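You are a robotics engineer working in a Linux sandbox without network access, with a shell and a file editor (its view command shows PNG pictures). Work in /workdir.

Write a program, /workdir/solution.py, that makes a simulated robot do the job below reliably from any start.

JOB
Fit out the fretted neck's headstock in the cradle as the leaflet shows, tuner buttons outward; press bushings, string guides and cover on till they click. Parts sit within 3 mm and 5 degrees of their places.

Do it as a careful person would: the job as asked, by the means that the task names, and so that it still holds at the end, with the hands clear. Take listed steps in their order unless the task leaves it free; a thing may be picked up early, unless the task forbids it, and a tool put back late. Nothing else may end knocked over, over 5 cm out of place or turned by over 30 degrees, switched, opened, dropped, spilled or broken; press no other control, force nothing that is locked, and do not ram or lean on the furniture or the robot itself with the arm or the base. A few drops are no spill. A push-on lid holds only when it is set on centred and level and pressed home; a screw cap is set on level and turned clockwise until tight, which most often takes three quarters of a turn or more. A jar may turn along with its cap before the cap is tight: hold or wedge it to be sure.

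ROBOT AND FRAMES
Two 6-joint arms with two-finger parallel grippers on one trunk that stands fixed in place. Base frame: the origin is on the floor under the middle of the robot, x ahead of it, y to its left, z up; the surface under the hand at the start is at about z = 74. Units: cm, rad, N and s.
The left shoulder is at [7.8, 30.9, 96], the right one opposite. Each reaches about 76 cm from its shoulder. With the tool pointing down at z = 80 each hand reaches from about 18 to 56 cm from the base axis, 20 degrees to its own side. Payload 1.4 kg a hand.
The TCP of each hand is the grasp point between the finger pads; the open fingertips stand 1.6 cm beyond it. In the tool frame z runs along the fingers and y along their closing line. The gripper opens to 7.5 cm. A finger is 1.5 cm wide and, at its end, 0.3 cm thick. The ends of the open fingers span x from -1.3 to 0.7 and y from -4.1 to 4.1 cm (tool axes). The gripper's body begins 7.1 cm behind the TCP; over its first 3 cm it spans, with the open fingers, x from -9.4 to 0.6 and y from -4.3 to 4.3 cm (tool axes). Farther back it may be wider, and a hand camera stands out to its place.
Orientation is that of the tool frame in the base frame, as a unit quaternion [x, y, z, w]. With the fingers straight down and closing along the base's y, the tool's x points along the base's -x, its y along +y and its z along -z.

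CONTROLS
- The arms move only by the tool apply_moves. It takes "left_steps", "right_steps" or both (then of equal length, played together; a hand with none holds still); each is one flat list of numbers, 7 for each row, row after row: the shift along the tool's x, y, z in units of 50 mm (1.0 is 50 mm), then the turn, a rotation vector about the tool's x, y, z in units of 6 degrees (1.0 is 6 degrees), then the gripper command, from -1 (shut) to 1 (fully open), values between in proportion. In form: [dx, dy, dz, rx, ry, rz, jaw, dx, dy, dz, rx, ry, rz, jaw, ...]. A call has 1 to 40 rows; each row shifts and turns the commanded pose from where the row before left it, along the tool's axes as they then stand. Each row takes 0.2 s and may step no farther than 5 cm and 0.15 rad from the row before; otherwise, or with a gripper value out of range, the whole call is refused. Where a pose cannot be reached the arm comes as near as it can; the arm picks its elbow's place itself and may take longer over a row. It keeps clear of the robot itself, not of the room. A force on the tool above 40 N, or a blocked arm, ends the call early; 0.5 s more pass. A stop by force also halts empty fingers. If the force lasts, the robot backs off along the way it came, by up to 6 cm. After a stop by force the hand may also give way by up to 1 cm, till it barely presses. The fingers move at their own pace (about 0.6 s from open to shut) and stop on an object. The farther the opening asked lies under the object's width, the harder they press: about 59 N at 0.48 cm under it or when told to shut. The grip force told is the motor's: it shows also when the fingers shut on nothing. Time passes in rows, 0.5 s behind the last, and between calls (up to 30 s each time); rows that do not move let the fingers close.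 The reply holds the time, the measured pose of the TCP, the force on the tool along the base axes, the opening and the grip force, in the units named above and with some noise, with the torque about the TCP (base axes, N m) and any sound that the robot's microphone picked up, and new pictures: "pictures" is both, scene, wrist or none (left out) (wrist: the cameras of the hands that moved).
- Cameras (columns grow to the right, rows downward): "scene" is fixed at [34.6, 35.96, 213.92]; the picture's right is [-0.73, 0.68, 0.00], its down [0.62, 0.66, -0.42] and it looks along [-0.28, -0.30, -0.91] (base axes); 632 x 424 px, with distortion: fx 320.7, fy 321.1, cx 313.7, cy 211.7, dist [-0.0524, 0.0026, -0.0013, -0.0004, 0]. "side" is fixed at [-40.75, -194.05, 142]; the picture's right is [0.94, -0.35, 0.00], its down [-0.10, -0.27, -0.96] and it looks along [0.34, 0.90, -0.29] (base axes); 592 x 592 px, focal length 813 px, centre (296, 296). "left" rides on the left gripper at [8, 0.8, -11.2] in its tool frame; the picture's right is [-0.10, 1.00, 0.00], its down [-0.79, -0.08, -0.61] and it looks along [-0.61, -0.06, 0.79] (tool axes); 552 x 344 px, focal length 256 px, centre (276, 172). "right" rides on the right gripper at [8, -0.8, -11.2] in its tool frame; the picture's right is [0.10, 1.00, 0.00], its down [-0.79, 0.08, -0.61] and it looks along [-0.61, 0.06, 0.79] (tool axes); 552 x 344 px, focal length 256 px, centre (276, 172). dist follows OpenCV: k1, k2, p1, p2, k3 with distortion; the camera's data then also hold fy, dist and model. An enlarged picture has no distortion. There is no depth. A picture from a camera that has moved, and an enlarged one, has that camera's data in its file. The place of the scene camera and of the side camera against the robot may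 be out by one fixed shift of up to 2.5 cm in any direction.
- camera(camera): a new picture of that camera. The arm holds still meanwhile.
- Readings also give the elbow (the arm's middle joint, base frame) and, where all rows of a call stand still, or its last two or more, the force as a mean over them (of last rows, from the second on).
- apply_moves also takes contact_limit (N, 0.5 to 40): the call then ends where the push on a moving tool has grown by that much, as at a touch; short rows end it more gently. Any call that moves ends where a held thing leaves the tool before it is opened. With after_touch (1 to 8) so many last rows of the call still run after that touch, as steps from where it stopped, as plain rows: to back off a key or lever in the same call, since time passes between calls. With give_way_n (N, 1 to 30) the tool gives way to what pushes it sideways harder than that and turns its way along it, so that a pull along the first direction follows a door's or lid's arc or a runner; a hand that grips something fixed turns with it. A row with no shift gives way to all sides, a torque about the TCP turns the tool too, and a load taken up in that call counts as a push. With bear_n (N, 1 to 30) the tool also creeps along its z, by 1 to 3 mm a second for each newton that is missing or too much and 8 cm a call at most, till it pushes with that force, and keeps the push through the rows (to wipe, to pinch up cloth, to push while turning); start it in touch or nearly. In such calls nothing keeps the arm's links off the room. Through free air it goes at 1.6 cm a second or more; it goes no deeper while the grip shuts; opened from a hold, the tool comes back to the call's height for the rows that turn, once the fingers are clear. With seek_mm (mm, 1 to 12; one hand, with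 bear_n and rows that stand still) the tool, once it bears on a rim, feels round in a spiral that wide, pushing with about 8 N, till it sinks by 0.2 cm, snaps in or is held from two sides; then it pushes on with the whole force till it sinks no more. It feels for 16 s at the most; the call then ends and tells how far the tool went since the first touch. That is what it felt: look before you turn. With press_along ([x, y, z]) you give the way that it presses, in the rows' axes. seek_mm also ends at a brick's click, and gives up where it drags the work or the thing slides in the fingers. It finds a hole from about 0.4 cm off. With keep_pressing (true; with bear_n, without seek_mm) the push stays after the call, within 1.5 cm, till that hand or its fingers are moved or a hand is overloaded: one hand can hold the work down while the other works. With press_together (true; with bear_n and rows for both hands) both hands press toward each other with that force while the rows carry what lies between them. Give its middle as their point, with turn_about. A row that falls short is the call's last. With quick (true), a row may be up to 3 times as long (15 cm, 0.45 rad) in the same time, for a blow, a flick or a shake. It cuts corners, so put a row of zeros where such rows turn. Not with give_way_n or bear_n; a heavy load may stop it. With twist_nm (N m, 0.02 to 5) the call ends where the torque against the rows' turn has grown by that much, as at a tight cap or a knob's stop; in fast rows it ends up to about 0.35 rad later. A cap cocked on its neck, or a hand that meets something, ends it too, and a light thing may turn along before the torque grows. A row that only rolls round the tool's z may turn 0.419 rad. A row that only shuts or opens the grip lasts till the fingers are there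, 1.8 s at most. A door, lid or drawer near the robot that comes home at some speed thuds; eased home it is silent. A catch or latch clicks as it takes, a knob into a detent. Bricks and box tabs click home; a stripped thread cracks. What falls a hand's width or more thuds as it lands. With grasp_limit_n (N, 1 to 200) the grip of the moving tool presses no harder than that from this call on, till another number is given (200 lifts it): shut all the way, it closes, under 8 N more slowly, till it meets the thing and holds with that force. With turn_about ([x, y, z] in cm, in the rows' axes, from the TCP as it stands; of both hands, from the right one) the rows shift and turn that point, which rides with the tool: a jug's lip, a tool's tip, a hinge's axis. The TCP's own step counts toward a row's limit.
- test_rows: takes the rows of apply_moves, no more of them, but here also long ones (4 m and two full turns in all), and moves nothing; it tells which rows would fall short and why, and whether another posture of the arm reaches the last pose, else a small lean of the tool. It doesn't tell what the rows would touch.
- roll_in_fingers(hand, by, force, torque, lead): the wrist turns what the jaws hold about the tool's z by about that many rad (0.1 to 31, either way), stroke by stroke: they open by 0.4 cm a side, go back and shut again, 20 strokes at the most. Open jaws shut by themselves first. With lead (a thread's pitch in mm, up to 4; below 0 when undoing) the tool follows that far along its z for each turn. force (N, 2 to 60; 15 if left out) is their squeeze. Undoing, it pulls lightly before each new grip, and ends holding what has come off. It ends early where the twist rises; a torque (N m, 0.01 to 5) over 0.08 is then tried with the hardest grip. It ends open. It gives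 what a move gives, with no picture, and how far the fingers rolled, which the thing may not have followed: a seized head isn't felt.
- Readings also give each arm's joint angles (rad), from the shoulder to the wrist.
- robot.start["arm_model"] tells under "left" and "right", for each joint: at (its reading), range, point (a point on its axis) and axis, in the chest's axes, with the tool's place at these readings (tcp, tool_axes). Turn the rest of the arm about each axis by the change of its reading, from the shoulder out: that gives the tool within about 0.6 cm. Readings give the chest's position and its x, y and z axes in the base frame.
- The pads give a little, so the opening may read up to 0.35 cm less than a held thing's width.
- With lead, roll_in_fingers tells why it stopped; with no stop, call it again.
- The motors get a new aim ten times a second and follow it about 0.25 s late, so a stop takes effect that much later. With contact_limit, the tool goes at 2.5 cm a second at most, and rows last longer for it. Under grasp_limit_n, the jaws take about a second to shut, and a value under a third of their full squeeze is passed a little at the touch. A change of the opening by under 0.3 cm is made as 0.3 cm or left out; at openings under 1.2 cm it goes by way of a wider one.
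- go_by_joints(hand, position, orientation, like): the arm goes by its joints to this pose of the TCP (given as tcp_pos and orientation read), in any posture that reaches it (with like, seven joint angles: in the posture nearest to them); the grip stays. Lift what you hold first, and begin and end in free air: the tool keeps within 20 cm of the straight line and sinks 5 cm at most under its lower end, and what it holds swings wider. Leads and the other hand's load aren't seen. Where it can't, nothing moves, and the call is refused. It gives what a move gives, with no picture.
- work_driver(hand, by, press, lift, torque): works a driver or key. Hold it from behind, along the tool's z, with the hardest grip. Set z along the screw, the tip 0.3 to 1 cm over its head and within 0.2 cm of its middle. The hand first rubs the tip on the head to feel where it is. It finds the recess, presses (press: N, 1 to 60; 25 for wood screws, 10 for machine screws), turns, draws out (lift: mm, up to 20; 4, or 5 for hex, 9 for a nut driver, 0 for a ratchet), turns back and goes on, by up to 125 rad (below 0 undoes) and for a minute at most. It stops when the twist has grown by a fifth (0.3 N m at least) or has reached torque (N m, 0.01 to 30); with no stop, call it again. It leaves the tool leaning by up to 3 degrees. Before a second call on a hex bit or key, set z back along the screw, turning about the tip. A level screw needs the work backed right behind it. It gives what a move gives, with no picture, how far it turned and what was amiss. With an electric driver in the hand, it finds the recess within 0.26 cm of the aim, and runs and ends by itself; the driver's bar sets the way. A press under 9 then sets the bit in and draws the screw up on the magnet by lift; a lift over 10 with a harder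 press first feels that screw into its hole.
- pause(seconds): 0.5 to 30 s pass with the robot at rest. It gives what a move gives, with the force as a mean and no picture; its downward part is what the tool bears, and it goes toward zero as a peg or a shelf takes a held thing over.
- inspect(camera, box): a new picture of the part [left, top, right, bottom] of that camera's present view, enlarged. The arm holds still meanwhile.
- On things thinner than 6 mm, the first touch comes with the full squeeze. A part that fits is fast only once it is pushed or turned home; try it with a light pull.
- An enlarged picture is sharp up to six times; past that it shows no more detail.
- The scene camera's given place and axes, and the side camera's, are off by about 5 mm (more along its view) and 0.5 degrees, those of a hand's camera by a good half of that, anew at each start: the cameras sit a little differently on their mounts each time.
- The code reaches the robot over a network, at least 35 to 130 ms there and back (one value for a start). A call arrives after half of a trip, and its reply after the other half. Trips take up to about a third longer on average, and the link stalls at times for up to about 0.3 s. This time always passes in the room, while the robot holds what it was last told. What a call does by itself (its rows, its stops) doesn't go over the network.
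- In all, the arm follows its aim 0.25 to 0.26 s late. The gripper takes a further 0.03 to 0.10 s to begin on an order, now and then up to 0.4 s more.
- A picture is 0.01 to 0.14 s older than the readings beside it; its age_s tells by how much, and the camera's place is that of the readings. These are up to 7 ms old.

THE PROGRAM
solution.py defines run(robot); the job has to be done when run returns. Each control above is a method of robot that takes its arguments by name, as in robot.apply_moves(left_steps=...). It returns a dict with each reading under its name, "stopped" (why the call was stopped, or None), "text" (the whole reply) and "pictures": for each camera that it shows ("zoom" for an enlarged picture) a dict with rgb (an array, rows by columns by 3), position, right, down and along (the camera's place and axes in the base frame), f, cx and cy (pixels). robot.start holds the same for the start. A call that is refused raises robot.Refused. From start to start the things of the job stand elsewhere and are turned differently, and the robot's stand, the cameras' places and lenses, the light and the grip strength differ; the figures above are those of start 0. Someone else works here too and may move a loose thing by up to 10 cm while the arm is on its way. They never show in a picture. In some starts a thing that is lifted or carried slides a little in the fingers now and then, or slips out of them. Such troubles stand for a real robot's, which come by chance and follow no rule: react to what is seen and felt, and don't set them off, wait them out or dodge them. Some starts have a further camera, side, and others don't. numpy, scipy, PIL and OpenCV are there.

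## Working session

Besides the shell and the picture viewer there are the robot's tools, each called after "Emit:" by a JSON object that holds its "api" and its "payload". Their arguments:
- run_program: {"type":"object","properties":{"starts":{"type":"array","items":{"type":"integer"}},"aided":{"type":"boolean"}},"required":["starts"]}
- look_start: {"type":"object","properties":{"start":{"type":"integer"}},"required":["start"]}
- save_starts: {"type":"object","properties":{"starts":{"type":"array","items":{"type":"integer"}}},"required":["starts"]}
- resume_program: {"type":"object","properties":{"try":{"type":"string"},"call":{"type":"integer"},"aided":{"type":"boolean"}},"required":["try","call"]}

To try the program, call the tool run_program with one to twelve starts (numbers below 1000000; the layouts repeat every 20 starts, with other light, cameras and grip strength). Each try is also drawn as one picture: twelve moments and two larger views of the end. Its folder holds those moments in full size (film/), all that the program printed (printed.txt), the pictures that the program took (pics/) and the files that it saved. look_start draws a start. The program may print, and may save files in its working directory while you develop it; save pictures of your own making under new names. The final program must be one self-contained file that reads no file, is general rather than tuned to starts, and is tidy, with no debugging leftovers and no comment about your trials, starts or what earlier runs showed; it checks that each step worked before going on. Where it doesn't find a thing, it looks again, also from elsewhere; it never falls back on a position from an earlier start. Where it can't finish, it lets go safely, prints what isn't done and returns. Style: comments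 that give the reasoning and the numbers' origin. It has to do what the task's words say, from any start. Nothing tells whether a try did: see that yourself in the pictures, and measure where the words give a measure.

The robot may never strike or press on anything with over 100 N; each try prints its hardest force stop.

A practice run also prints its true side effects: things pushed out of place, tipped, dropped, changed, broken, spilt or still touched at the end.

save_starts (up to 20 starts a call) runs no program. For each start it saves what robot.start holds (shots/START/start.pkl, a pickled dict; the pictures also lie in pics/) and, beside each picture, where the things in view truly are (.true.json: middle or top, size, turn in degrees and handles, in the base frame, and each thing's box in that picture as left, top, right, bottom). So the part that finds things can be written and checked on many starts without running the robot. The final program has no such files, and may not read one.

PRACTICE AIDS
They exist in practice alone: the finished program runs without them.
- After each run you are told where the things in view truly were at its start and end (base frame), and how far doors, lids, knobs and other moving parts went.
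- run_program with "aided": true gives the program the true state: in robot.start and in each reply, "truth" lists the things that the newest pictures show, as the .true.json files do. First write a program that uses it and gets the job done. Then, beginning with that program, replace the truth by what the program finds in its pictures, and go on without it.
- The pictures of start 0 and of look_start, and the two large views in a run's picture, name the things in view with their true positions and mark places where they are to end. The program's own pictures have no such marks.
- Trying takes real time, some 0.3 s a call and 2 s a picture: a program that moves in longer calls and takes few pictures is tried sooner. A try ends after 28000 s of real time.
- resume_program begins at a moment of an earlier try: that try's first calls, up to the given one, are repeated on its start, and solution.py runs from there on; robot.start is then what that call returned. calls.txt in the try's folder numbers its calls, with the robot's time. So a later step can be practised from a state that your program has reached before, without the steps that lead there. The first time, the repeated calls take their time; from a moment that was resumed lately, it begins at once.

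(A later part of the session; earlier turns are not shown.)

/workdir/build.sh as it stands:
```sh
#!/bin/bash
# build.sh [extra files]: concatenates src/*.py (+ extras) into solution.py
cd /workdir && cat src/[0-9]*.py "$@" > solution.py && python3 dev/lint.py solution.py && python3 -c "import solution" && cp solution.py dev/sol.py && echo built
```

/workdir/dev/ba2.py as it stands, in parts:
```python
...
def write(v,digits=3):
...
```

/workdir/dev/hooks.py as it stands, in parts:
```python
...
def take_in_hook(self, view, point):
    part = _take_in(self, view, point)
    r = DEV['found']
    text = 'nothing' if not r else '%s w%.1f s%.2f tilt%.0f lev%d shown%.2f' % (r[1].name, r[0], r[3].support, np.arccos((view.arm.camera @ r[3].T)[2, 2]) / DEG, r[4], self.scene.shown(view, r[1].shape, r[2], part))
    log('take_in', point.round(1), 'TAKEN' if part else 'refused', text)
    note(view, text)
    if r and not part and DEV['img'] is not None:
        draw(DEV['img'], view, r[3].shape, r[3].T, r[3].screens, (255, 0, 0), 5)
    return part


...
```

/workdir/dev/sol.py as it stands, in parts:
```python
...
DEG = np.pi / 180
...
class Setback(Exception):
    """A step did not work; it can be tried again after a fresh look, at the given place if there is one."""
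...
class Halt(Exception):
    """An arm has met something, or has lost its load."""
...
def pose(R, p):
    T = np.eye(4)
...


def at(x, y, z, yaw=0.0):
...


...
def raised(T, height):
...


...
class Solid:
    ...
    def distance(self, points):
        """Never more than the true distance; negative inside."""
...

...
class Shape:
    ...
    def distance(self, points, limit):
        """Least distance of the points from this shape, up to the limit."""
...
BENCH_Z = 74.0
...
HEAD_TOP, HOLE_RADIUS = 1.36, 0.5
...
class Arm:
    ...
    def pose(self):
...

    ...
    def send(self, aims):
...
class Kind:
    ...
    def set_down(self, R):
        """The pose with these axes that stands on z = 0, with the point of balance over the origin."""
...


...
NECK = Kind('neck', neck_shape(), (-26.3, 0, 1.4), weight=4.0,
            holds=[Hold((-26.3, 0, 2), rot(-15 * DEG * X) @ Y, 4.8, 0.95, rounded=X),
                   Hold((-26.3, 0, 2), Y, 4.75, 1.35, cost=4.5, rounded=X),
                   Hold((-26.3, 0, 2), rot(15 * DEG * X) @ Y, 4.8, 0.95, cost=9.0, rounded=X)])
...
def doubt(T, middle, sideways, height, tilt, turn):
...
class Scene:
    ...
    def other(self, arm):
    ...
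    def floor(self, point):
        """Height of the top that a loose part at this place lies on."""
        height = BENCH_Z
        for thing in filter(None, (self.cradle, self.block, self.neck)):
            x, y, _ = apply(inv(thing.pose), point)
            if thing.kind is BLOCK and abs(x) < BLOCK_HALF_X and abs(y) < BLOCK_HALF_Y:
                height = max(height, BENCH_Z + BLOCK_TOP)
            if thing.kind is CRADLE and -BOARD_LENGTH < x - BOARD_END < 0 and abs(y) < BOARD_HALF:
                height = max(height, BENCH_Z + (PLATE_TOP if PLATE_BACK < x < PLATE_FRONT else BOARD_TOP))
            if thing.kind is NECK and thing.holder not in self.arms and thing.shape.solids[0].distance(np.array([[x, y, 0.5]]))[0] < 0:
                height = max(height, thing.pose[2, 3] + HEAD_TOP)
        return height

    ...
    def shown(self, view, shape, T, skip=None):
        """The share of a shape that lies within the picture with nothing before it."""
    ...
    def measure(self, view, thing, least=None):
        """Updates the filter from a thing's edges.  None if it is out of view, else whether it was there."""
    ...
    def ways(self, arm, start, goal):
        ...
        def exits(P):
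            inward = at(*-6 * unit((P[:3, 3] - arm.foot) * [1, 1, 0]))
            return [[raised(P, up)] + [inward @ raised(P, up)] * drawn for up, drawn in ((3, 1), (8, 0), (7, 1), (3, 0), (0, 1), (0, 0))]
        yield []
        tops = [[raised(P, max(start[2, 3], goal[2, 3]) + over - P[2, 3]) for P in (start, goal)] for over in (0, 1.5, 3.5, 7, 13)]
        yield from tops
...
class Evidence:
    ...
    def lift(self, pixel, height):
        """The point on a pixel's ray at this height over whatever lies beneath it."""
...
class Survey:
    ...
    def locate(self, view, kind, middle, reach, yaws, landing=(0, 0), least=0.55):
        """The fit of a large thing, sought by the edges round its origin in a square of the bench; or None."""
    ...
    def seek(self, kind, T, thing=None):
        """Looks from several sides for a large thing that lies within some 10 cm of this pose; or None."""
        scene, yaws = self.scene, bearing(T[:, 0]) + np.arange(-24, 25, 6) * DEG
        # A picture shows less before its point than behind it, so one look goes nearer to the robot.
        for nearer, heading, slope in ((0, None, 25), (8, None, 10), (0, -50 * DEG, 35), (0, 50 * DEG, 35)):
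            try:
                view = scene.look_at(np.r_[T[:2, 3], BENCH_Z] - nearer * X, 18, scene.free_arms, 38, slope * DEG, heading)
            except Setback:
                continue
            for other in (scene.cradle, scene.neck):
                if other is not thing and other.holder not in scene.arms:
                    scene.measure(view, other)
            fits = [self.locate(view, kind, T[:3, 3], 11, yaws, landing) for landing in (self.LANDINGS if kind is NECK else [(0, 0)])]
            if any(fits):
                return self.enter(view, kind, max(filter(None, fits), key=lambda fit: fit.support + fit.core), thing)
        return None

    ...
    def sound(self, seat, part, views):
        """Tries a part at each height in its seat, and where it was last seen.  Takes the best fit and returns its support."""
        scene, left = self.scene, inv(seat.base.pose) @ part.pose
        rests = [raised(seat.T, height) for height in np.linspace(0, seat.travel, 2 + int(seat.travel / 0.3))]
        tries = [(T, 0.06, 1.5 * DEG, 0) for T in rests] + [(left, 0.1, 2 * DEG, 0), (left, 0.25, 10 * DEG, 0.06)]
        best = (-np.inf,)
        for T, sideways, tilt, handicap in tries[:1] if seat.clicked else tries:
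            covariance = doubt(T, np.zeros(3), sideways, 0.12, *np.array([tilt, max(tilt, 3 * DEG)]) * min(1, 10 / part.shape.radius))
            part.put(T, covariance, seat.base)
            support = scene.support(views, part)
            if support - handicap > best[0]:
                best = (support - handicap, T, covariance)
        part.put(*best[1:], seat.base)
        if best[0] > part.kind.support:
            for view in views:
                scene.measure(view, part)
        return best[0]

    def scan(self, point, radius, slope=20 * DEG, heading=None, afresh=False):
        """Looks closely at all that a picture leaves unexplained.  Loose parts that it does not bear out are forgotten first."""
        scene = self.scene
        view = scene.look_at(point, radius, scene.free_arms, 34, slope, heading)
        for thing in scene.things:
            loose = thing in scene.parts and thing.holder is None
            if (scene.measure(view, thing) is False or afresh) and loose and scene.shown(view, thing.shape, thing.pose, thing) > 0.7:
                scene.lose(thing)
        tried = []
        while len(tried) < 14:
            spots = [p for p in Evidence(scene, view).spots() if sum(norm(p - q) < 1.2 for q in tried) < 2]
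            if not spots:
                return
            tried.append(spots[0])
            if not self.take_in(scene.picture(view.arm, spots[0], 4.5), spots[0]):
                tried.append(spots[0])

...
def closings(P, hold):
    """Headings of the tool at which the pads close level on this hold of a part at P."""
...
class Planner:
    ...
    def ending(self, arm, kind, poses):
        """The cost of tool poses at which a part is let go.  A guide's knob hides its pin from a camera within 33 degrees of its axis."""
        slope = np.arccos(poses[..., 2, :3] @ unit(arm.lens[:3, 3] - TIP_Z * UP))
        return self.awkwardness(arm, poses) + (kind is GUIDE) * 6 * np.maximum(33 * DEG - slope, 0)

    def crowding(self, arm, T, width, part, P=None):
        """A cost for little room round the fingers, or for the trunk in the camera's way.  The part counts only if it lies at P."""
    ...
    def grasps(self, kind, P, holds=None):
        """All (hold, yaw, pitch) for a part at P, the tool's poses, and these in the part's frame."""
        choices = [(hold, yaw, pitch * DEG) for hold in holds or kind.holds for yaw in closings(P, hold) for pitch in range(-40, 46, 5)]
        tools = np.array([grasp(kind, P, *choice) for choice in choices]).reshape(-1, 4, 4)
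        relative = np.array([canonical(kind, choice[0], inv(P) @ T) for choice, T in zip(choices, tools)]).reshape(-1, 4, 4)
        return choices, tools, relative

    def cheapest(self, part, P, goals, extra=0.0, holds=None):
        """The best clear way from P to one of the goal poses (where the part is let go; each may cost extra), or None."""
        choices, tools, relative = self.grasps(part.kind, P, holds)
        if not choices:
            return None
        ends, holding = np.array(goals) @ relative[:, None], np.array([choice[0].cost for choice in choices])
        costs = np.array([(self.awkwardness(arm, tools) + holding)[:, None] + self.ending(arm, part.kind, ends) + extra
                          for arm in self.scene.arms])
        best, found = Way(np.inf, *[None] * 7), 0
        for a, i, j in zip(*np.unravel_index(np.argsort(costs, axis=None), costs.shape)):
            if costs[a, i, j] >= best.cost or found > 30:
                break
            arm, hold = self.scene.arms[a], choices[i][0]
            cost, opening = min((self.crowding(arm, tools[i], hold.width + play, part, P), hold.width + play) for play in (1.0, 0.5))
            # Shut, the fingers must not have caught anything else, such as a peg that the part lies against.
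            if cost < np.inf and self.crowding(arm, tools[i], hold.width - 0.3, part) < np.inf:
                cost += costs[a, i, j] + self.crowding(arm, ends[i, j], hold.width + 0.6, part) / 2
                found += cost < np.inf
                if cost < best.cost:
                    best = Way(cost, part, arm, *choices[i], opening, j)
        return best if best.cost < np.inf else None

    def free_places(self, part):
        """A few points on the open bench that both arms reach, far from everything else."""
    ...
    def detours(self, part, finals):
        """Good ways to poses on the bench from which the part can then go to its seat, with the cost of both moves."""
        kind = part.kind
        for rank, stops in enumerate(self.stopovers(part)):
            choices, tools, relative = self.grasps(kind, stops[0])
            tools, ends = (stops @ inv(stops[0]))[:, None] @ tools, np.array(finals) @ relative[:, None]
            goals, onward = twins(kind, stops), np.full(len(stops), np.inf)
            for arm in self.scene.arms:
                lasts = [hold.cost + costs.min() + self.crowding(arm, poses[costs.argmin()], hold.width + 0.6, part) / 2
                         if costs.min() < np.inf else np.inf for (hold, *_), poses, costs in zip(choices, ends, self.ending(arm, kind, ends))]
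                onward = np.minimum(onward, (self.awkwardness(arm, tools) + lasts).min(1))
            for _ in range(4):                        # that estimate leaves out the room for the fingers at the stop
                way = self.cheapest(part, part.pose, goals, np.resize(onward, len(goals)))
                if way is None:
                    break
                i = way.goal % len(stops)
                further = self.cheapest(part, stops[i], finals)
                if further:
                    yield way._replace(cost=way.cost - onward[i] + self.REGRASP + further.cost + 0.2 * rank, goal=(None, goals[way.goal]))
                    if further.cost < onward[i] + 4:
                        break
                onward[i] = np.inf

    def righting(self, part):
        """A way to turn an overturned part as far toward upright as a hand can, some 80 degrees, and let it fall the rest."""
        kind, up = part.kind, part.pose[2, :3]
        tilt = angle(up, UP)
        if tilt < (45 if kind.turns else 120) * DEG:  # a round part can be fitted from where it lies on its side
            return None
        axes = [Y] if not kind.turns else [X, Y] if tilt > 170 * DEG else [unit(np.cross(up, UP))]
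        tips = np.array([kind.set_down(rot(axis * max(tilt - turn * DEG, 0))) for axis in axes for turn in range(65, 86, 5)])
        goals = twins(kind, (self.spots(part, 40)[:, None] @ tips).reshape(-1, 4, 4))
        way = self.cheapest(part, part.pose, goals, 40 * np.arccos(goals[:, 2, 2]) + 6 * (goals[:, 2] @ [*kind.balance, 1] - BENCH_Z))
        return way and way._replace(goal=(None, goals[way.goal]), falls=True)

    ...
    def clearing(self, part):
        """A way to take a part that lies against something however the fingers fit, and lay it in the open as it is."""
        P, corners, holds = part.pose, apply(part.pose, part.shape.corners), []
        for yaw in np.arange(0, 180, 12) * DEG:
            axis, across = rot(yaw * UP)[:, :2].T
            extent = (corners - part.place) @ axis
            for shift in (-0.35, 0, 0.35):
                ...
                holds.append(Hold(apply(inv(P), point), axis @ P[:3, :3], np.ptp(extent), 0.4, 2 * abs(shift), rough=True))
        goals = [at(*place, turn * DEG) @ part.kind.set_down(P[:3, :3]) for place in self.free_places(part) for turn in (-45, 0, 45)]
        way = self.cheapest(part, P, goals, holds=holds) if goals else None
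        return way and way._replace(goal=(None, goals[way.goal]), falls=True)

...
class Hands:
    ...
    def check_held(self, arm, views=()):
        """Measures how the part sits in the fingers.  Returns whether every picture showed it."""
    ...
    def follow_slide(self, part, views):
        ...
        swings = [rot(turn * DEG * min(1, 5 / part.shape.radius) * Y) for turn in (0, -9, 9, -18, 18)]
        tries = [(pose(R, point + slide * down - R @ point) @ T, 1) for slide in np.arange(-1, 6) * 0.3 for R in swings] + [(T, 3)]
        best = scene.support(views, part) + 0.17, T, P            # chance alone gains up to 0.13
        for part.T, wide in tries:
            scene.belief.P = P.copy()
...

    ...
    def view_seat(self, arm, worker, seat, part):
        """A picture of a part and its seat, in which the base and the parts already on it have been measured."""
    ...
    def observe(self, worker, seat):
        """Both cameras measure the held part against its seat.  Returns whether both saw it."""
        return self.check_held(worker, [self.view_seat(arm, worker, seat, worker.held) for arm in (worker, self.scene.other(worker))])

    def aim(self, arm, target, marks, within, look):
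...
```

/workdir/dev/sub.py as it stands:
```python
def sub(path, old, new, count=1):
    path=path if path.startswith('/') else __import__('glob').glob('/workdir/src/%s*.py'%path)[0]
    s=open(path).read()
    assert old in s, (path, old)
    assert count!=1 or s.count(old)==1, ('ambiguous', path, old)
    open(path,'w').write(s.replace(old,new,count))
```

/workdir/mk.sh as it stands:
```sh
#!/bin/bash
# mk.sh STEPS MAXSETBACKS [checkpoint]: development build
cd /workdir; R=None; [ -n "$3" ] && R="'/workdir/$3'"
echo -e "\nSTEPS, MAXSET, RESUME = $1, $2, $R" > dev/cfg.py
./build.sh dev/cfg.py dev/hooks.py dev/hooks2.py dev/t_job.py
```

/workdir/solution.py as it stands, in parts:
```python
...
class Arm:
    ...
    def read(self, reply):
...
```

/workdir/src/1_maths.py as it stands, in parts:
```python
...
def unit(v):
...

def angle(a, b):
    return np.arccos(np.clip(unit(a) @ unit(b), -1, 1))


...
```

```bash
cd /workdir && cat src/4_arm.py
```

```text
# ------------------------------------------------------------------------------------- arms

class Kinematics:
    """One arm's geometry, restated at a posture with the fingers straight down."""

    MOVING = [0, 1, 3, 4, 5, 6]                       # the third reading belongs to no joint
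    NEUTRAL = np.array([0, 0, 90, 90, 90, 0]) * DEG

    def __init__(self, model, chest):
        take = lambda key: np.array(model[key], float)[self.MOVING]
        self.zero, self.limits, self.points = take('at'), take('range'), take('point') + chest
        self.axes = take('axis') / norm(take('axis'), axis=1)[:, None]
        self.tool = pose(rot(unrot(np.array(model['tool_axes'], float).T.copy())), np.add(model['tcp'], chest))
        self.tool, self.axes, self.points = self.chain(self.NEUTRAL)
        self.zero = self.NEUTRAL
        # The last two axes meet in the wrist point; links in the arm's plane are complex numbers.
        wrist = np.r_[self.points[5, :2], self.points[4, 2]]
        self.wrist = apply(inv(self.tool), wrist)
        plane = [complex(p[0] - self.points[0, 0], p[2]) for p in (*self.points[1:4], wrist)]
        self.shoulder, self.links = plane[0], np.diff(plane)
        self.signs = np.sign([self.axes[0, 2], self.axes[4, 0], self.axes[5, 2]])

    def chain(self, q):
        """The tool's pose, and each joint's axis and a point on it."""
        R, p, axes, points = np.eye(3), np.zeros(3), [], []
        for axis, point, turned in zip(self.axes, self.points, q - self.zero):
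            axes.append(R @ axis)
            points.append(R @ point + p)
            R = R @ rot(axis * turned)
            p = points[-1] - R @ point
        return pose(R, p) @ self.tool, np.array(axes), np.array(points)

    def forward(self, q):
        return self.chain(q)[0]

    def jacobian(self, q, point):
        """Shift of a point carried by the tool, and the tool's turn, for each joint."""
        _, axes, points = self.chain(q)
        return np.vstack([np.cross(axes, point - points).T, axes.T])

    def solve(self, poses):
        """Joints for many poses at once (elbow up), and how nearly each stretches the arm straight."""
        wrist = poses[:, :3, :3] @ self.wrist + poses[:, :3, 3]
        dx, dy = (wrist[:, :2] - self.points[0, :2]).T
        heading = np.arctan2(dy, dx)
        E = Rotation.from_rotvec(-heading[:, None] * UP).as_matrix() @ poses[:, :3, :3] @ self.tool[:3, :3].T
        lean = np.arctan2(E[:, 0, 2], E[:, 2, 2])
        upper, fore, hand = self.links
        reach = np.hypot(dx, dy) + 1j * wrist[:, 2] - hand * np.exp(-1j * lean) - self.shoulder
        bend = (abs(upper) ** 2 + abs(reach) ** 2 - abs(fore) ** 2) / (2 * abs(upper) * abs(reach))
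        elbow = abs(upper) * np.exp(1j * (np.angle(reach) + np.arccos(np.clip(bend, -1, 1))))
        first, second = np.angle(upper / elbow), np.angle(fore / (reach - elbow))
        turned = np.c_[self.signs[0] * heading, first, second - first, lean - second,
                       self.signs[1] * np.arcsin(np.clip(-E[:, 1, 2], -1, 1)),
                       self.signs[2] * np.arctan2(E[:, 1, 0], E[:, 1, 1])]
        return self.NEUTRAL + turned, abs(reach) / (abs(upper) + abs(fore))

    def refine(self, T, q):
        for _ in range(3):
            now = self.forward(q)
            J = self.jacobian(q, now[:3, 3])
            q = q + np.linalg.solve(J.T @ J + 1e-6 * np.eye(6), J.T @ difference(now, T))
        return q


class Arm:
    """Moves one soft arm, and knows where its hand truly is as well as the filter does."""

    OPEN = 7.5
    STIFFNESS = np.array([75, 75, 75, 20, 10, 10]) * 100.0        # N cm per rad, from pressing on a board
    HANGING = np.array([1, 0.9, 1, 2.2, 1.15, 1])                 # how much more each joint gives to a load that hangs free
    FRICTION = np.array([8, 26, 14, 16, 16, 14]) / 1000           # how far each joint trails its command
    HARDEST_PULSE = np.array([3, 2.2, 3, 3.2, 3.2, 3.2])          # in frictions; beyond this the shoulder leaps by a centimetre
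    # The readings' errors, six numbers each: a joint's zero; its play, taken up against the friction;
    # its give under weight; its play, taken up by weight; a rest that changes as the joint turns;
    # then the twists of the camera on its mount and of the arm's foot.
    ZERO, DRAG, SAG, PLAY, REST, MOUNT, FOOT = (slice(i, i + 6) for i in range(0, 42, 6))
    USUAL = np.r_[np.zeros(6), np.array([-0.15, -0.1, -0.05, -0.05, -0.1, -0.05]) * DEG, np.zeros(30)]
    DOUBT = np.r_[np.array([0.8, 1.2, 1.2, 2.5, 2.5, 2.5,
                            0.1, 0.07, 0.07, 0.1, 0.1, 0.1,
                            0, 0.1, 0.15, 0.3, 0.5, 0.5,
                            0, 0, 0, 0.15, 0.2, 0.2,
                            0.08, 0.08, 0.1, 0.15, 0.2, 0.2]) * DEG,
                  [0.2, 0.2, 0.45], [0.35 * DEG] * 3, [0.12] * 3, [0.15 * DEG] * 3]
    # The turn over which a rest is lost.  No weight takes up the first joint's play, so it floats in it.
    MEMORY = np.array([0.008, 0.2, 0.2, 0.2, 0.1, 0.1])

    def __init__(self, robot, side, belief):
        self.robot, self.side, self.belief = robot, side, belief
        start = robot.start
        self.kin = Kinematics(start['arm_model'][side], np.round(start['chest position']))
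        self.foot = self.kin.points[0]
        self.errors, self.slot = self.USUAL.copy(), belief.add(self, np.diag(self.DOUBT ** 2))
        self.command = self.read_pose(start)
        self.aim = self.q = self.kin.refine(self.command, np.array(start[side + '_joint angles'])[self.kin.MOVING])
        picture = start['pictures'][side]
        self.mount = inv(self.command) @ self.camera_pose(picture)
        self.optics = np.array(picture['rgb'].shape[1::-1]), picture['f'], np.array([picture['cx'], picture['cy']])
        self.centre, self.band = np.zeros(6), self.FRICTION      # a joint stays put while its lag is within these
        self.pulse, self.skew = np.full((2, 6), 1.3), np.zeros(6)
        self.opening, self.held, self.clicks, self.lost = self.OPEN, None, 0, False
        self.read(start)

    def read_pose(self, reply):
        return pose(Rotation.from_quat(reply[self.side + '_orientation']).as_matrix(), reply[self.side + '_tcp_pos'])

    @staticmethod
    def camera_pose(picture):
        return pose(rot(unrot(np.c_[picture['right'], picture['down'], picture['along']])), picture['position'])

    def read(self, reply):
        self.reply, self.fresh, self.width = reply, True, reply[self.side + '_width']
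        # Joint angles come in ticks of 2 mrad, so they are bent to fit the TCP's pose, which is as
        # good as that in its turn and, at 0.1 mm, much finer in its place.
        q, told = np.array(reply[self.side + '_joint angles'])[self.kin.MOVING], self.read_pose(reply)
        weight = np.repeat([0.05, 1], 3)
        J = weight[:, None] * self.kin.jacobian(q, told[:3, 3])
        miss = weight * difference(self.kin.forward(q), told)
        self.arrive(q + np.linalg.solve(J.T @ J + np.eye(6), J.T @ miss) + self.skew, 0.02)

    def read_picture(self, picture):
        """A picture tells where its camera was; the readings are shifted to agree with that on average."""
        q = self.kin.refine(self.camera_pose(picture) @ inv(self.mount), self.q)
        self.skew += 0.3 * self.fresh * np.clip(q - self.q, -0.003, 0.003)
        self.fresh = False
        self.arrive(q)

    def arrive(self, q, jolt=0.0):
        """The unexplained rest of each joint's error is forgotten as the joint turns, or by a jolt."""
        keep = np.ones(len(self.errors))
        keep[self.REST] = np.exp(-abs(q - self.q) / self.MEMORY - jolt)
        self.errors *= keep
        self.belief.fade(self.slot, keep, self.DOUBT)
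        self.q = q
        self.correct(0)

    def correct(self, change):
        self.errors += change
        self.terms = self.error_terms(self.q, self.aim - self.q)
        self.true_q = self.q + (self.terms * self.errors[:30].reshape(5, 6)).sum(0)
        self.stand = at(*self.foot) @ twist(self.errors[self.FOOT]) @ at(*-self.foot)
        self.tool = self.stand @ self.kin.forward(self.true_q)
        self.lens = self.mount @ twist(self.errors[self.MOUNT])
        self.camera = self.tool @ self.lens

    def forget(self):
        self.belief.fade(self.slot, np.zeros(len(self.errors)), self.DOUBT)
        self.correct(self.USUAL - self.errors)

    def error_terms(self, q, lag):
        """What each kind of joint error is multiplied by.  Weights are rough: only their trend counts."""
        T, axes, points = self.kin.chain(q)
        masses = [(1, 15.0, points[1:3].mean(0)), (2, 10.0, points[2:4].mean(0)), (3, 4.5, points[3:5].mean(0)),
                  (4, 4.0, points[5]), (5, 7.0, apply(T, [-4, 0, -11]))]
        torque = np.zeros(6)
        for last, weight, centre in masses:
            torque[:last + 1] += np.einsum('ij,ij->i', axes, np.cross(centre - points, -weight * UP))[:last + 1] / 100
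        return np.array([np.ones(6), np.tanh(2 * (lag - self.centre) / self.FRICTION),
                         torque - [0, 8, 4, 0, 0, 0], np.tanh(torque / 0.05), np.ones(6)])

    @property
    def pose(self):
        return self.tool

    def sensitivity(self, camera=False):
        """Twist of the tool (or the camera) in the base frame for each number in the filter."""
        J = np.zeros((6, len(self.belief.P)))
        own = J[:, self.slot]
        own[:, :30] = np.tile(self.kin.jacobian(self.true_q, np.zeros(3)), 5) * self.terms.ravel()
        own[:, self.FOOT] = adjoint(at(*self.foot))
        if camera:
            own[:, self.MOUNT] = adjoint(self.camera)
        return J

    def strain(self, poses, margin=0.1):
        """A cost for each tool pose that grows toward the arm's limits; infinite within the margin (rad)."""
        q, stretch = self.kin.solve(inv(self.stand) @ np.reshape(poses, (-1, 4, 4)))
        q = q - self.errors[self.ZERO]
        room = np.minimum(q - self.kin.limits[:, 0], self.kin.limits[:, 1] - q).min(1)
        cost = 3 * np.clip(0.35 - room, 0, 1) + 15 * np.clip(stretch - 0.9, 0, 1) + 30 * np.clip(stretch - 0.955, 0, 1)
        cost += 0.5 * (q[:, 4] - np.pi / 2) ** 2 + 0.1 * q[:, 5] ** 2
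        return np.where((room > margin) & (stretch < 0.99 - 0.15 * margin), cost, np.inf).reshape(np.shape(poses)[:-2])

    def joints_for(self, T):
        """The readings at which the hand is truly at this pose."""
        T = inv(self.stand) @ T
        q = self.kin.refine(T, self.kin.solve(T[None])[0][0])
        return q - (self.error_terms(q, self.centre) * self.errors[:30].reshape(5, 6)).sum(0)

    def rows(self, aims):
        """Rows that lead the commanded pose through these joint angles, within a row's limits."""
        rows, steps, command, last = [], [], self.command, self.aim
        for aim in aims:
            whole = untwist(inv(command) @ self.kin.forward(aim))
            count = 1 + int(max(norm(whole[:3]) / 4.2, norm(whole[3:]) / 0.125))
            for between in np.linspace(last, aim, count + 1)[1:]:
                T = self.kin.forward(between)
                x = untwist(inv(command) @ T)
                rows.append([*(x[:3] / 5), *(x[3:] / (6 * DEG)), 2 * self.opening / self.OPEN - 1])
                steps.append((between, T))
                command = T
            last = aim
        return np.array(rows), steps

    def allows(self, aims):
        """Whether the robot finds these rows in reach and clear of itself."""
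        rows = self.rows(aims)[0]
        if len(rows) > 40:
            return True
        return 'fall short' not in self.robot.test_rows(**{self.side + '_steps': rows.ravel().tolist()})['text']

    def rejoin(self):
        """Rows count from a commanded pose that is never told.  A move to where the hand already is makes it known again."""
        side, reply = self.side, self.reply
        self.command, self.centre, self.lost = self.read_pose(reply), np.zeros(6), True
        self.aim, self.pulse = self.kin.refine(self.command, self.q), np.minimum(self.pulse, 1.6)
        with contextlib.suppress(self.robot.Refused):
            self.read(self.robot.go_by_joints(hand=side, position=reply[side + '_tcp_pos'],
                                              orientation=reply[side + '_orientation'], like=reply[side + '_joint angles']))
            self.lost = False

    def send(self, aims):
        rows, steps = self.rows(aims)
        for i in range(0, len(rows), 40):
            reply = self.robot.apply_moves(**{self.side + '_steps': rows[i:i + 40].ravel().tolist()}, pictures='none')
            self.aim, self.command = steps[i:i + 40][-1]
            self.clicks += len(re.findall('heard:.*(?:snap|click)', reply['text']))
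            self.read(reply)
            if reply['stopped'] or 'out of reach' in reply['text']:
                self.rejoin()
                raise Halt(f"the {self.side} arm: {reply['stopped']}") if reply['stopped'] else Setback(f'the {self.side} arm fell short')

    def keeps_up(self):
        """Whether the joints are where they were sent, but for friction.  If not, the command starts anew from the readings."""
        if (abs(self.aim - self.q - self.bias(self.q) - self.centre) < 2 * self.FRICTION + 0.03).all():
            return True
        self.rejoin()
        return False

    def effort(self, q, force, point):
        """How far the command must lead each joint to push with this force at a point in the tool's frame."""
        return self.kin.jacobian(q, apply(self.kin.forward(q), point))[:3].T @ force / self.STIFFNESS

    def bias(self, q):
        """The lead that bears a held thing's weight."""
        if self.held is None or not self.held.kind.weight:
            return np.zeros(6)
        return self.HANGING * self.effort(q, self.held.kind.weight * UP, apply(self.held.T, self.held.kind.balance))

    def follow(self, path, pace=1.0, free=True):
        """Takes the joints along a path, easing in and out, each led by its friction.

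        It ends with the command amid the friction band, so that nothing creeps on.  A move through free
        air also shows how large the friction is at present, and whether the robot's command has drifted."""
        if self.lost and free:
            self.rejoin()
        path = np.vstack([self.q, path])
        poses = [self.kin.forward(q) for q in path]
        moves = [untwist(inv(a) @ b) for a, b in zip(poses, poses[1:])]
        length = np.r_[0, np.cumsum([max(norm(x[:3]) / 4, norm(x[3:]) / 0.11, 1e-6) for x in moves])]
        count = int(1.6 * length[-1] / pace) + 4
        along = length[-1] * (1 - np.cos(np.pi * np.arange(1, count + 1) / count)) / 2
        stops = np.array([np.interp(along, length, joint) for joint in path.T]).T
        way, run, anchor, aims = np.zeros(6), np.zeros(6), self.q, []
        for i, q in enumerate(stops):
            coming = stops[min(i + 2, count - 1)] - anchor
            new = np.where(abs(coming) > 0.002, np.sign(coming), way)
            run = np.where(new == way, run, 0) + abs(q - anchor) * (abs(coming) > 0.002)
            way, anchor = new, np.where(abs(coming) > 0.002, q, anchor)
            aims.append(q + self.bias(q) + self.centre + way * self.band)
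        load = self.bias(path[-1])
        self.send(aims + [aims[-1], aims[-1], path[-1] + load + self.centre])
        if not self.keeps_up():
            raise Halt(f'something holds the {self.side} arm back')
        surplus = free * (aims[-1] - load - self.q - self.centre - way * self.band) * (run > 0.012)
        self.centre = self.centre + 0.25 * surplus
        if (abs(surplus) > 0.5 * self.FRICTION + 0.015).any() or (abs(self.centre) > 0.3 * self.FRICTION + 0.008).any():
            self.rejoin()
        else:
            self.band = np.clip(self.band + 0.25 * way * surplus, 0.6 * self.FRICTION, 1.7 * self.FRICTION)

    def straight(self, start, end):
        """Poses on a straight line, turning as the joints would, which keeps within their ranges."""
        x = untwist(inv(start) @ end)
        count = 2 + int(max(norm(x[:3]) / 2.5, norm(x[3:]) / 0.15))
        a, b = self.kin.solve(inv(self.stand) @ np.array([start, end]))[0]
        poses = [pose((self.stand @ self.kin.forward(q))[:3, :3], p)
                 for q, p in zip(np.linspace(a, b, count), np.linspace(start[:3, 3], end[:3, 3], count))]
        return poses[1:-1] + [end]

    def move(self, T, pace=1.0, within=0.3, free=True):
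        """Goes straight to a true pose, and makes up what the friction left over."""
        self.follow([self.joints_for(P) for P in self.straight(self.tool, T)], pace, free)
        lead = np.zeros(6)                            # for a joint that sticks
        for _ in range(3 if free else 0):
            miss, goal, before = untwist(inv(T) @ self.tool), self.joints_for(T), self.q
            if norm(miss[:3]) + 5 * norm(miss[3:]) < within:
                break
            self.follow([goal + lead])
            lead = np.where(abs(self.q - before) < 0.3 * abs(goal - before), lead + 0.6 * (goal - self.q), 0)
        if free and norm(self.tool[:3, 3] - T[:3, 3]) > within + 0.7:
            raise Halt(f'something is in the way of the {self.side} hand')

    def motion(self, points):
        """How points in the tool's frame move for each joint's turn (n x 3 x 6)."""
        return np.array([self.kin.jacobian(self.true_q, point)[:3] for point in apply(self.tool, points)])

    def correction(self, T, points):
        """Turns of the shoulder and the wrist that best bring these points to where they are with the tool at T."""
        J = self.motion(points).reshape(-1, 6) * [0, 1, 0, 1, 1, 1]
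        miss = (apply(T, points) - apply(self.tool, points)).ravel()
        return np.linalg.solve(J.T @ J + 0.1 * np.eye(6), J.T @ miss)

    def toward(self, T):
        return self.joints_for(T) - self.joints_for(self.tool)

    def creep(self, wanted, points, within):
        """Makes the small turns that wanted() gives, till the points are within that many cm.  Returns whether it moved.

        A joint that is led steadily jumps by some 6 mrad; a command that passes its friction for a single
        row moves it by less.  How far it must pass is learned for each joint and direction."""
        motion, start, learned = self.motion(points), self.q, self.pulse.copy()
        for count in range(8):
            left, before = wanted(), self.q
            if norm(motion @ left, axis=1).mean() < within * (0.7 if count else 1):
                return count > 0
            shares = norm(motion * left, axis=1).mean(0)
            active = shares >= min(0.5 * within, shares.max())
            each = (left > 0).astype(int), np.arange(6)
            rest = self.q + self.bias(self.q) + self.centre
            lead = np.minimum(self.pulse[each] * self.band + 1.5 * np.minimum(abs(left), 0.015), self.HARDEST_PULSE * self.band)
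            self.send([rest + active * np.sign(left) * lead, rest])
            if abs(self.q - start)[[0, 2]].max() > 0.012:         # idle joints give way: the hand touches something
                self.pulse = learned
                break
            done = (self.q - before) / np.where(active, left, 1)
            self.pulse[each] += active * np.select([done < 0.3, done < 0.6, done > 1.3], [0.15, 0.05, -0.2], 0)
            self.pulse = np.clip(self.pulse, 0.6, self.HARDEST_PULSE - 0.2)
        return True

    def push(self, change, force, point, wiggle=0.0):
        """Turns the joints by this much, bearing down with up to that force if something resists.

        If it still resists, the wrist can circle by a few mrad (wiggle) to find the way in."""
        goal = self.q + change
        moving = np.sign(change) * (abs(change) > 0.001)
        edge = self.bias(goal) + self.centre + moving * self.band
        lead = self.effort(goal, -force * UP, point)
        arrived = lambda: (goal - self.q) @ change < 0.2 * change @ change
        self.send(np.linspace(self.q, goal, 5)[[1, 2, 3, 4, 4]] + edge)
        for share in (0.3, 0.6, 1.0):
            if not arrived():
                self.send([goal + edge + share * lead] * 2)
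        if wiggle and not arrived():
            middle = np.where([0, 0, 0, 1, 1, 0], self.q + self.bias(goal) + self.centre + lead, self.aim)
            phases = np.arange(1, 29) * 2 * np.pi / 7
            self.send([middle + (self.band + wiggle * np.sin(a / 8)) * [0, 0, 0, np.cos(a), np.sin(a), 0] for a in phases] + [middle])
        self.relax()

    def bear(self, force, point):
        """Presses straight down for a moment with a point of the tool that rests on something.

        It eases off in the same call: between calls the robot may drop a hard push, and its command with it."""
        lead = self.effort(self.q, -force * UP, point)
        rest = self.q + self.centre
        ramp = np.linspace(rest, rest + lead + np.clip(lead, -self.FRICTION, self.FRICTION), 4)
        self.send(ramp[[1, 2, 3, 3, 3, 3, 2, 1]])
        self.arrive(self.q, jolt=0.3)

    def relax(self):
        """Brings the command back amid the friction band, where no joint is driven."""
        end = self.q + self.bias(self.q) + self.centre
        self.send(np.linspace(self.aim, end, 3 + int(abs(end - self.aim).max() / 0.06))[1:])
        self.keeps_up()

    def grip(self, opening):
        self.opening = float(np.clip(opening, 0, self.OPEN))
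        self.send([self.aim] * 3)

    def fingers(self, T=None, width=None):
        T, width = self.tool if T is None else T, self.width if width is None else width
        return [(FINGERS[side], T @ at(0, side * width / 2, 0)) for side in (-1, 1)]

    def as_read(self, T):
        """About where the robot itself takes the tool to be when it is truly at T."""
        return self.kin.forward(self.kin.solve((inv(self.stand) @ T)[None])[0][0] - self.errors[self.ZERO])

    def balls(self, T):
        """Centres and radii of balls that cover the arm, the hand and a long load when the tool is at T."""
        _, axes, points = self.kin.chain(self.kin.solve((inv(self.stand) @ T)[None])[0][0])
        arm = [points[2], *np.linspace(points[2], points[3], 5)[1:], points[4] + 1.5 * self.kin.signs[1] * axes[4], points[5]]
        hand = apply(T, [(-0.5, 0, -0.5), (-2, 0, -5), (-6.5, 0, -8), (-2, 0, -9), (2, 0, -12), (8, 0, -12)])
        load = apply(T @ self.held.T, self.held.kind.spine) if self.held else np.zeros((0, 3))
        return np.vstack([arm, hand, load]), np.r_[5, 4, 4, 4, 4.2, 4.2, 4, 2.5 + self.width / 3, 5, 5.5, 5.5, 2.5, 3, [4.5] * len(load)]
```

```bash
cd /workdir && sed -n '65,73p;143,147p' src/6_evidence.py; grep -nE "#.*(run |start [0-9]|trial|tries|layout|earlier|showed|found that|measured on)" src/*.py | head -20; grep -n '^\s*#' src/2_shapes.py | head -30
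```

```text
            for _ in range(2):                        # a local mean that leaves out what differs
                weight = (labels == label) * np.exp(-(((small - mean) / [0.05, 0.03, 0.4]) ** 2).sum(2)).astype(np.float32) + 1e-6
                mean = cv2.GaussianBlur(small * weight[..., None], (0, 0), sigma) / cv2.GaussianBlur(weight, (0, 0), sigma)[..., None]
            usual[self.ground == label] = cv2.resize(mean, tuple(view.size))[self.ground == label]
        yellow, greenish, light = cv2.split(tint - usual)
        # Shadows only darken, and by less than half.
        odd = (yellow / 0.07) ** 2 + (greenish / 0.04) ** 2 + (np.maximum(light, 0) / 0.3) ** 2 + (np.maximum(-light - 0.5, 0) / 0.3) ** 2
        odd = odd / (1 + odd)
        gold = np.clip(np.minimum(yellow - 0.05, tint[..., 0] - 0.17) / 0.1, 0, 1)
                height = apply(rest, kind.balance)[2]
                # On the very edge of a top, the ray may just miss the top that bears the part.
                places = [self.lift(pixel + self.scale * np.array(shift), height) for shift in ((0, 0), (0.3, 0), (-0.3, 0), (0, 0.3), (0, -0.3))]
                for floor in {round(self.scene.floor(place), 2) for place in places}:
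                    place = on_level(self.view, pixel, floor + height)
src/3_vision.py:84:        # Edges that run together in the picture count once.
2:# ----------------------------------------------------------------------------------- shapes
114:# All sizes below are measured from close-up pictures of the parts.  The frames of the cradle and
115:# of the neck have their origin under the middle pair of posts, with x toward the headstock's tip.
130:    # The plate is a lattice of bars round the pockets, so that their floors count as seen.
253:# A finger's cross-sections from the tip back: tool z, x of the back and front edges, and y of the
254:# inner and outer faces, counted from half the opening.
268:# The gripper's body, its motor and the camera on its stalk, each 0.6 cm larger than it is.
272:# What stands round the cradle, in its frame, each 1 cm larger than it is: the window sill that
273:# overhangs the heel end, the leaflet on its stand, and the wall.
278:# The robot's own platform and mast in the base frame.  It keeps the corners of the gripper's body, the
279:# fingertips and the camera away from two boxes within them; the gaps are what test_rows allows, with
280:# 0.5 cm more (1.5 for the camera) since a command runs ahead of the hand.
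```

```bash
cd /workdir/dev && cat > /tmp/p.py <<'E'
from sub import sub
sub('4',"ZERO, DRAG, SAG, PLAY, REST, MOUNT, FOOT = (slice(i, i + 6) for i in range(0, 42, 6))","ZERO, REST, MOUNT, FOOT = (slice(i, i + 6) for i in (0, 24, 30, 36))")
sub('4','''                raise Halt(f"the {self.side} arm: {reply['stopped']}") if reply['stopped'] else Setback(f'the {self.side} arm fell short')
''','''                if reply['stopped']:
                    raise Halt(f"the {self.side} arm: {reply['stopped']}")
                raise Setback(f'the {self.side} arm fell short')
''')
sub('4','''            phases = np.arange(1, 29) * 2 * np.pi / 7
            self.send([middle + (self.band + wiggle * np.sin(a / 8)) * [0, 0, 0, np.cos(a), np.sin(a), 0] for a in phases] + [middle])
''','''            phases = np.arange(1, 29) * 2 * np.pi / 7
            circles = [(self.band + wiggle * np.sin(a / 8)) * [0, 0, 0, np.cos(a), np.sin(a), 0] for a in phases]
            self.send([*middle + circles, middle])
''')
sub('4','''        return np.vstack([arm, hand, load]), np.r_[5, 4, 4, 4, 4.2, 4.2, 4, 2.5 + self.width / 3, 5, 5.5, 5.5, 2.5, 3, [4.5] * len(load)]
''','''        radii = np.r_[5, 4, 4, 4, 4.2, 4.2, 4, 2.5 + self.width / 3, 5, 5.5, 5.5, 2.5, 3, [4.5] * len(load)]
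        return np.vstack([arm, hand, load]), radii
''')
sub('5','''            if thing.kind is NECK and thing.holder not in self.arms and thing.shape.solids[0].distance(np.array([[x, y, 0.5]]))[0] < 0:
                height = max(height, thing.pose[2, 3] + HEAD_TOP)
''','''            if thing.kind is NECK and thing.holder not in self.arms:
                if thing.shape.solids[0].distance(np.array([[x, y, 0.5]]))[0] < 0:
                    height = max(height, thing.pose[2, 3] + HEAD_TOP)
''')
sub('5','''            return [[raised(P, up)] + [inward @ raised(P, up)] * drawn for up, drawn in ((3, 1), (8, 0), (7, 1), (3, 0), (0, 1), (0, 0))]
''','''            return [[raised(P, up)] + [inward @ raised(P, up)] * drawn
                    for up, drawn in ((3, 1), (8, 0), (7, 1), (3, 0), (0, 1), (0, 0))]
''')
sub('6','''                mean = cv2.GaussianBlur(small * weight[..., None], (0, 0), sigma) / cv2.GaussianBlur(weight, (0, 0), sigma)[..., None]
''','''                mean = cv2.GaussianBlur(small * weight[..., None], (0, 0), sigma)
                mean = mean / cv2.GaussianBlur(weight, (0, 0), sigma)[..., None]
''')
sub('6','''        # Shadows only darken, and by less than half.
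        odd = (yellow / 0.07) ** 2 + (greenish / 0.04) ** 2 + (np.maximum(light, 0) / 0.3) ** 2 + (np.maximum(-light - 0.5, 0) / 0.3) ** 2
''','''        unshaded = light - np.clip(light, -0.5, 0)    # shadows only darken, and by less than half
        odd = (yellow / 0.07) ** 2 + (greenish / 0.04) ** 2 + (unshaded / 0.3) ** 2
''')
sub('6','''                places = [self.lift(pixel + self.scale * np.array(shift), height) for shift in ((0, 0), (0.3, 0), (-0.3, 0), (0, 0.3), (0, -0.3))]
''','''                shifts = self.scale * np.array([(0, 0), (0.3, 0), (-0.3, 0), (0, 0.3), (0, -0.3)])
                places = [self.lift(pixel + shift, height) for shift in shifts]
''')
sub('7','''            fits = [self.locate(view, kind, T[:3, 3], 11, yaws, landing) for landing in (self.LANDINGS if kind is NECK else [(0, 0)])]
''','''            landings = self.LANDINGS if kind is NECK else [(0, 0)]
            fits = [self.locate(view, kind, T[:3, 3], 11, yaws, landing) for landing in landings]
''')
sub('7','''            covariance = doubt(T, np.zeros(3), sideways, 0.12, *np.array([tilt, max(tilt, 3 * DEG)]) * min(1, 10 / part.shape.radius))
''','''            angles = np.array([tilt, max(tilt, 3 * DEG)]) * min(1, 10 / part.shape.radius)
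            covariance = doubt(T, np.zeros(3), sideways, 0.12, *angles)
''')
sub('7','''            if (scene.measure(view, thing) is False or afresh) and loose and scene.shown(view, thing.shape, thing.pose, thing) > 0.7:
''','''            doubtful = scene.measure(view, thing) is False or afresh
            if loose and doubtful and scene.shown(view, thing.shape, thing.pose, thing) > 0.7:
''')
sub('8','''"""The cost of tool poses at which a part is let go.  A guide's knob hides its pin from a camera within 33 degrees of its axis."""
''','''"""The cost of tool poses at which a part is let go."""
        # A guide's knob hides its pin from a camera within 33 degrees of its axis.
''')
sub('8','''        choices = [(hold, yaw, pitch * DEG) for hold in holds or kind.holds for yaw in closings(P, hold) for pitch in range(-40, 46, 5)]
''','''        choices = [(hold, yaw, pitch * DEG)
                   for hold in holds or kind.holds for yaw in closings(P, hold) for pitch in range(-40, 46, 5)]
''')
sub('8','''            cost, opening = min((self.crowding(arm, tools[i], hold.width + play, part, P), hold.width + play) for play in (1.0, 0.5))
''','''            cost, opening = min((self.crowding(arm, tools[i], width, part, P), width) for width in hold.width + np.array([1, 0.5]))
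''')
sub('8','''                lasts = [hold.cost + costs.min() + self.crowding(arm, poses[costs.argmin()], hold.width + 0.6, part) / 2
                         if costs.min() < np.inf else np.inf for (hold, *_), poses, costs in zip(choices, ends, self.ending(arm, kind, ends))]
''','''                lasts = [hold.cost + costs.min() + self.crowding(arm, poses[costs.argmin()], hold.width + 0.6, part) / 2
                         if costs.min() < np.inf else np.inf
                         for (hold, *_), poses, costs in zip(choices, ends, self.ending(arm, kind, ends))]
''')
sub('8','''                    yield way._replace(cost=way.cost - onward[i] + self.REGRASP + further.cost + 0.2 * rank, goal=(None, goals[way.goal]))
''','''                    cost = way.cost - onward[i] + self.REGRASP + further.cost + 0.2 * rank
                    yield way._replace(cost=cost, goal=(None, goals[way.goal]))
''')
sub('8','''        way = self.cheapest(part, part.pose, goals, 40 * np.arccos(goals[:, 2, 2]) + 6 * (goals[:, 2] @ [*kind.balance, 1] - BENCH_Z))
''','''        heights = goals[:, 2] @ [*kind.balance, 1] - BENCH_Z
        way = self.cheapest(part, part.pose, goals, 40 * np.arccos(goals[:, 2, 2]) + 6 * heights)
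''')
sub('8','''        goals = [at(*place, turn * DEG) @ part.kind.set_down(P[:3, :3]) for place in self.free_places(part) for turn in (-45, 0, 45)]
''','''        rest = part.kind.set_down(P[:3, :3])
        goals = [at(*place, turn * DEG) @ rest for place in self.free_places(part) for turn in (-45, 0, 45)]
''')
sub('9a','''        tries = [(pose(R, point + slide * down - R @ point) @ T, 1) for slide in np.arange(-1, 6) * 0.3 for R in swings] + [(T, 3)]
''','''        tries = [(pose(R, point + slide * down - R @ point) @ T, 1) for slide in np.arange(-1, 6) * 0.3 for R in swings]
        tries.append((T, 3))
''')
sub('9a','''        return self.check_held(worker, [self.view_seat(arm, worker, seat, worker.held) for arm in (worker, self.scene.other(worker))])
''','''        views = [self.view_seat(arm, worker, seat, worker.held) for arm in (worker, self.scene.other(worker))]
        return self.check_held(worker, views)
''')
E
python3 - < /tmp/p.py; cd ..; grep -n "arccos" src/*.py | cut -c1-170; awk 'length>132 {print FILENAME":"FNR": "length}' src/*.py
```

```text
src/1_maths.py:97:    return np.arccos(np.clip(unit(a) @ unit(b), -1, 1))
src/4_arm.py:52:        elbow = abs(upper) * np.exp(1j * (np.angle(reach) + np.arccos(np.clip(bend, -1, 1))))
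src/5_scene.py:443:            costs = costs + 4 * abs(np.arccos(-rays[:, 2] / norm(rays, axis=1)) - slope)
src/8_plan.py:94:        lean = np.arccos(np.clip(-poses[..., 2, 2], -1, 1))
src/8_plan.py:104:        slope = np.arccos(poses[..., 2, :3] @ unit(arm.lens[:3, 3] - TIP_Z * UP))
src/8_plan.py:234:        way = self.cheapest(part, part.pose, goals, 40 * np.arccos(goals[:, 2, 2]) + 6 * heights)
src/8_plan.py:240:        way = self.cheapest(part, part.pose, goals, np.arccos(goals[:, 2, 2]))
src/9a_hands.py:148:        parallax = np.arccos(abs(rays @ unit(point - worker.camera[:3, 3])))
src/9a_hands.py:149:        costs += 6 * np.maximum(60 * DEG - parallax, 0) + 3 * abs(np.arccos(-rays[:, 2]) - 55 * DEG) + 0.08 * distance
```

```bash
cd /workdir && sed -n 92,99p src/1_maths.py && python3 - <<'E'
import re,glob
p='src/1_maths.py'; s=open(p).read()
s=s.replace('''def angle(a, b):
    return np.arccos(np.clip(unit(a) @ unit(b), -1, 1))''','''def acos(cosine):
    return np.arccos(np.clip(cosine, -1, 1))


def angle(a, b):
    return acos(unit(a) @ unit(b))''')
open(p,'w').write(s)
for p in glob.glob('src/[4-9]*.py'):
    s=open(p).read()
    s=s.replace('np.arccos(np.clip(bend, -1, 1))','acos(bend)').replace('np.arccos(np.clip(-poses[..., 2, 2], -1, 1))','acos(-poses[..., 2, 2])').replace('np.arccos(','acos(')
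    open(p,'w').write(s)
E
grep -n "acos" src/*.py | wc -l; sed -i 's/np.arccos((view.arm.camera @ r\[3\].T)\[2, 2\])/acos((view.arm.camera @ r[3].T)[2, 2])/' dev/hooks.py; ./mk.sh 900 24 && (cd dev && timeout 280 python3 mock.py 1 2>&1 | tail -2 & cd dev && timeout 280 python3 mock.py 10 2>&1 | tail -2; wait); ./build.sh; python3 dev/lint.py solution.py x; cp -r src bak/src_run031
```

```text
def unit(v):
    return v / max(norm(v), 1e-9)


def angle(a, b):
    return np.arccos(np.clip(unit(a) @ unit(b), -1, 1))


10
built
                         ~~~~^^^^^^^^^^^^^^^^^^^^^^^^^^^^^^^^^^^^^^^^^^^^^^
FileNotFoundError: [Errno 2] No such file or directory: '/workdir/runs/014_start10/label.pkl'
All parts are fitted.
[c916 p358 cpu84] END 1 robot time 1002
built
```

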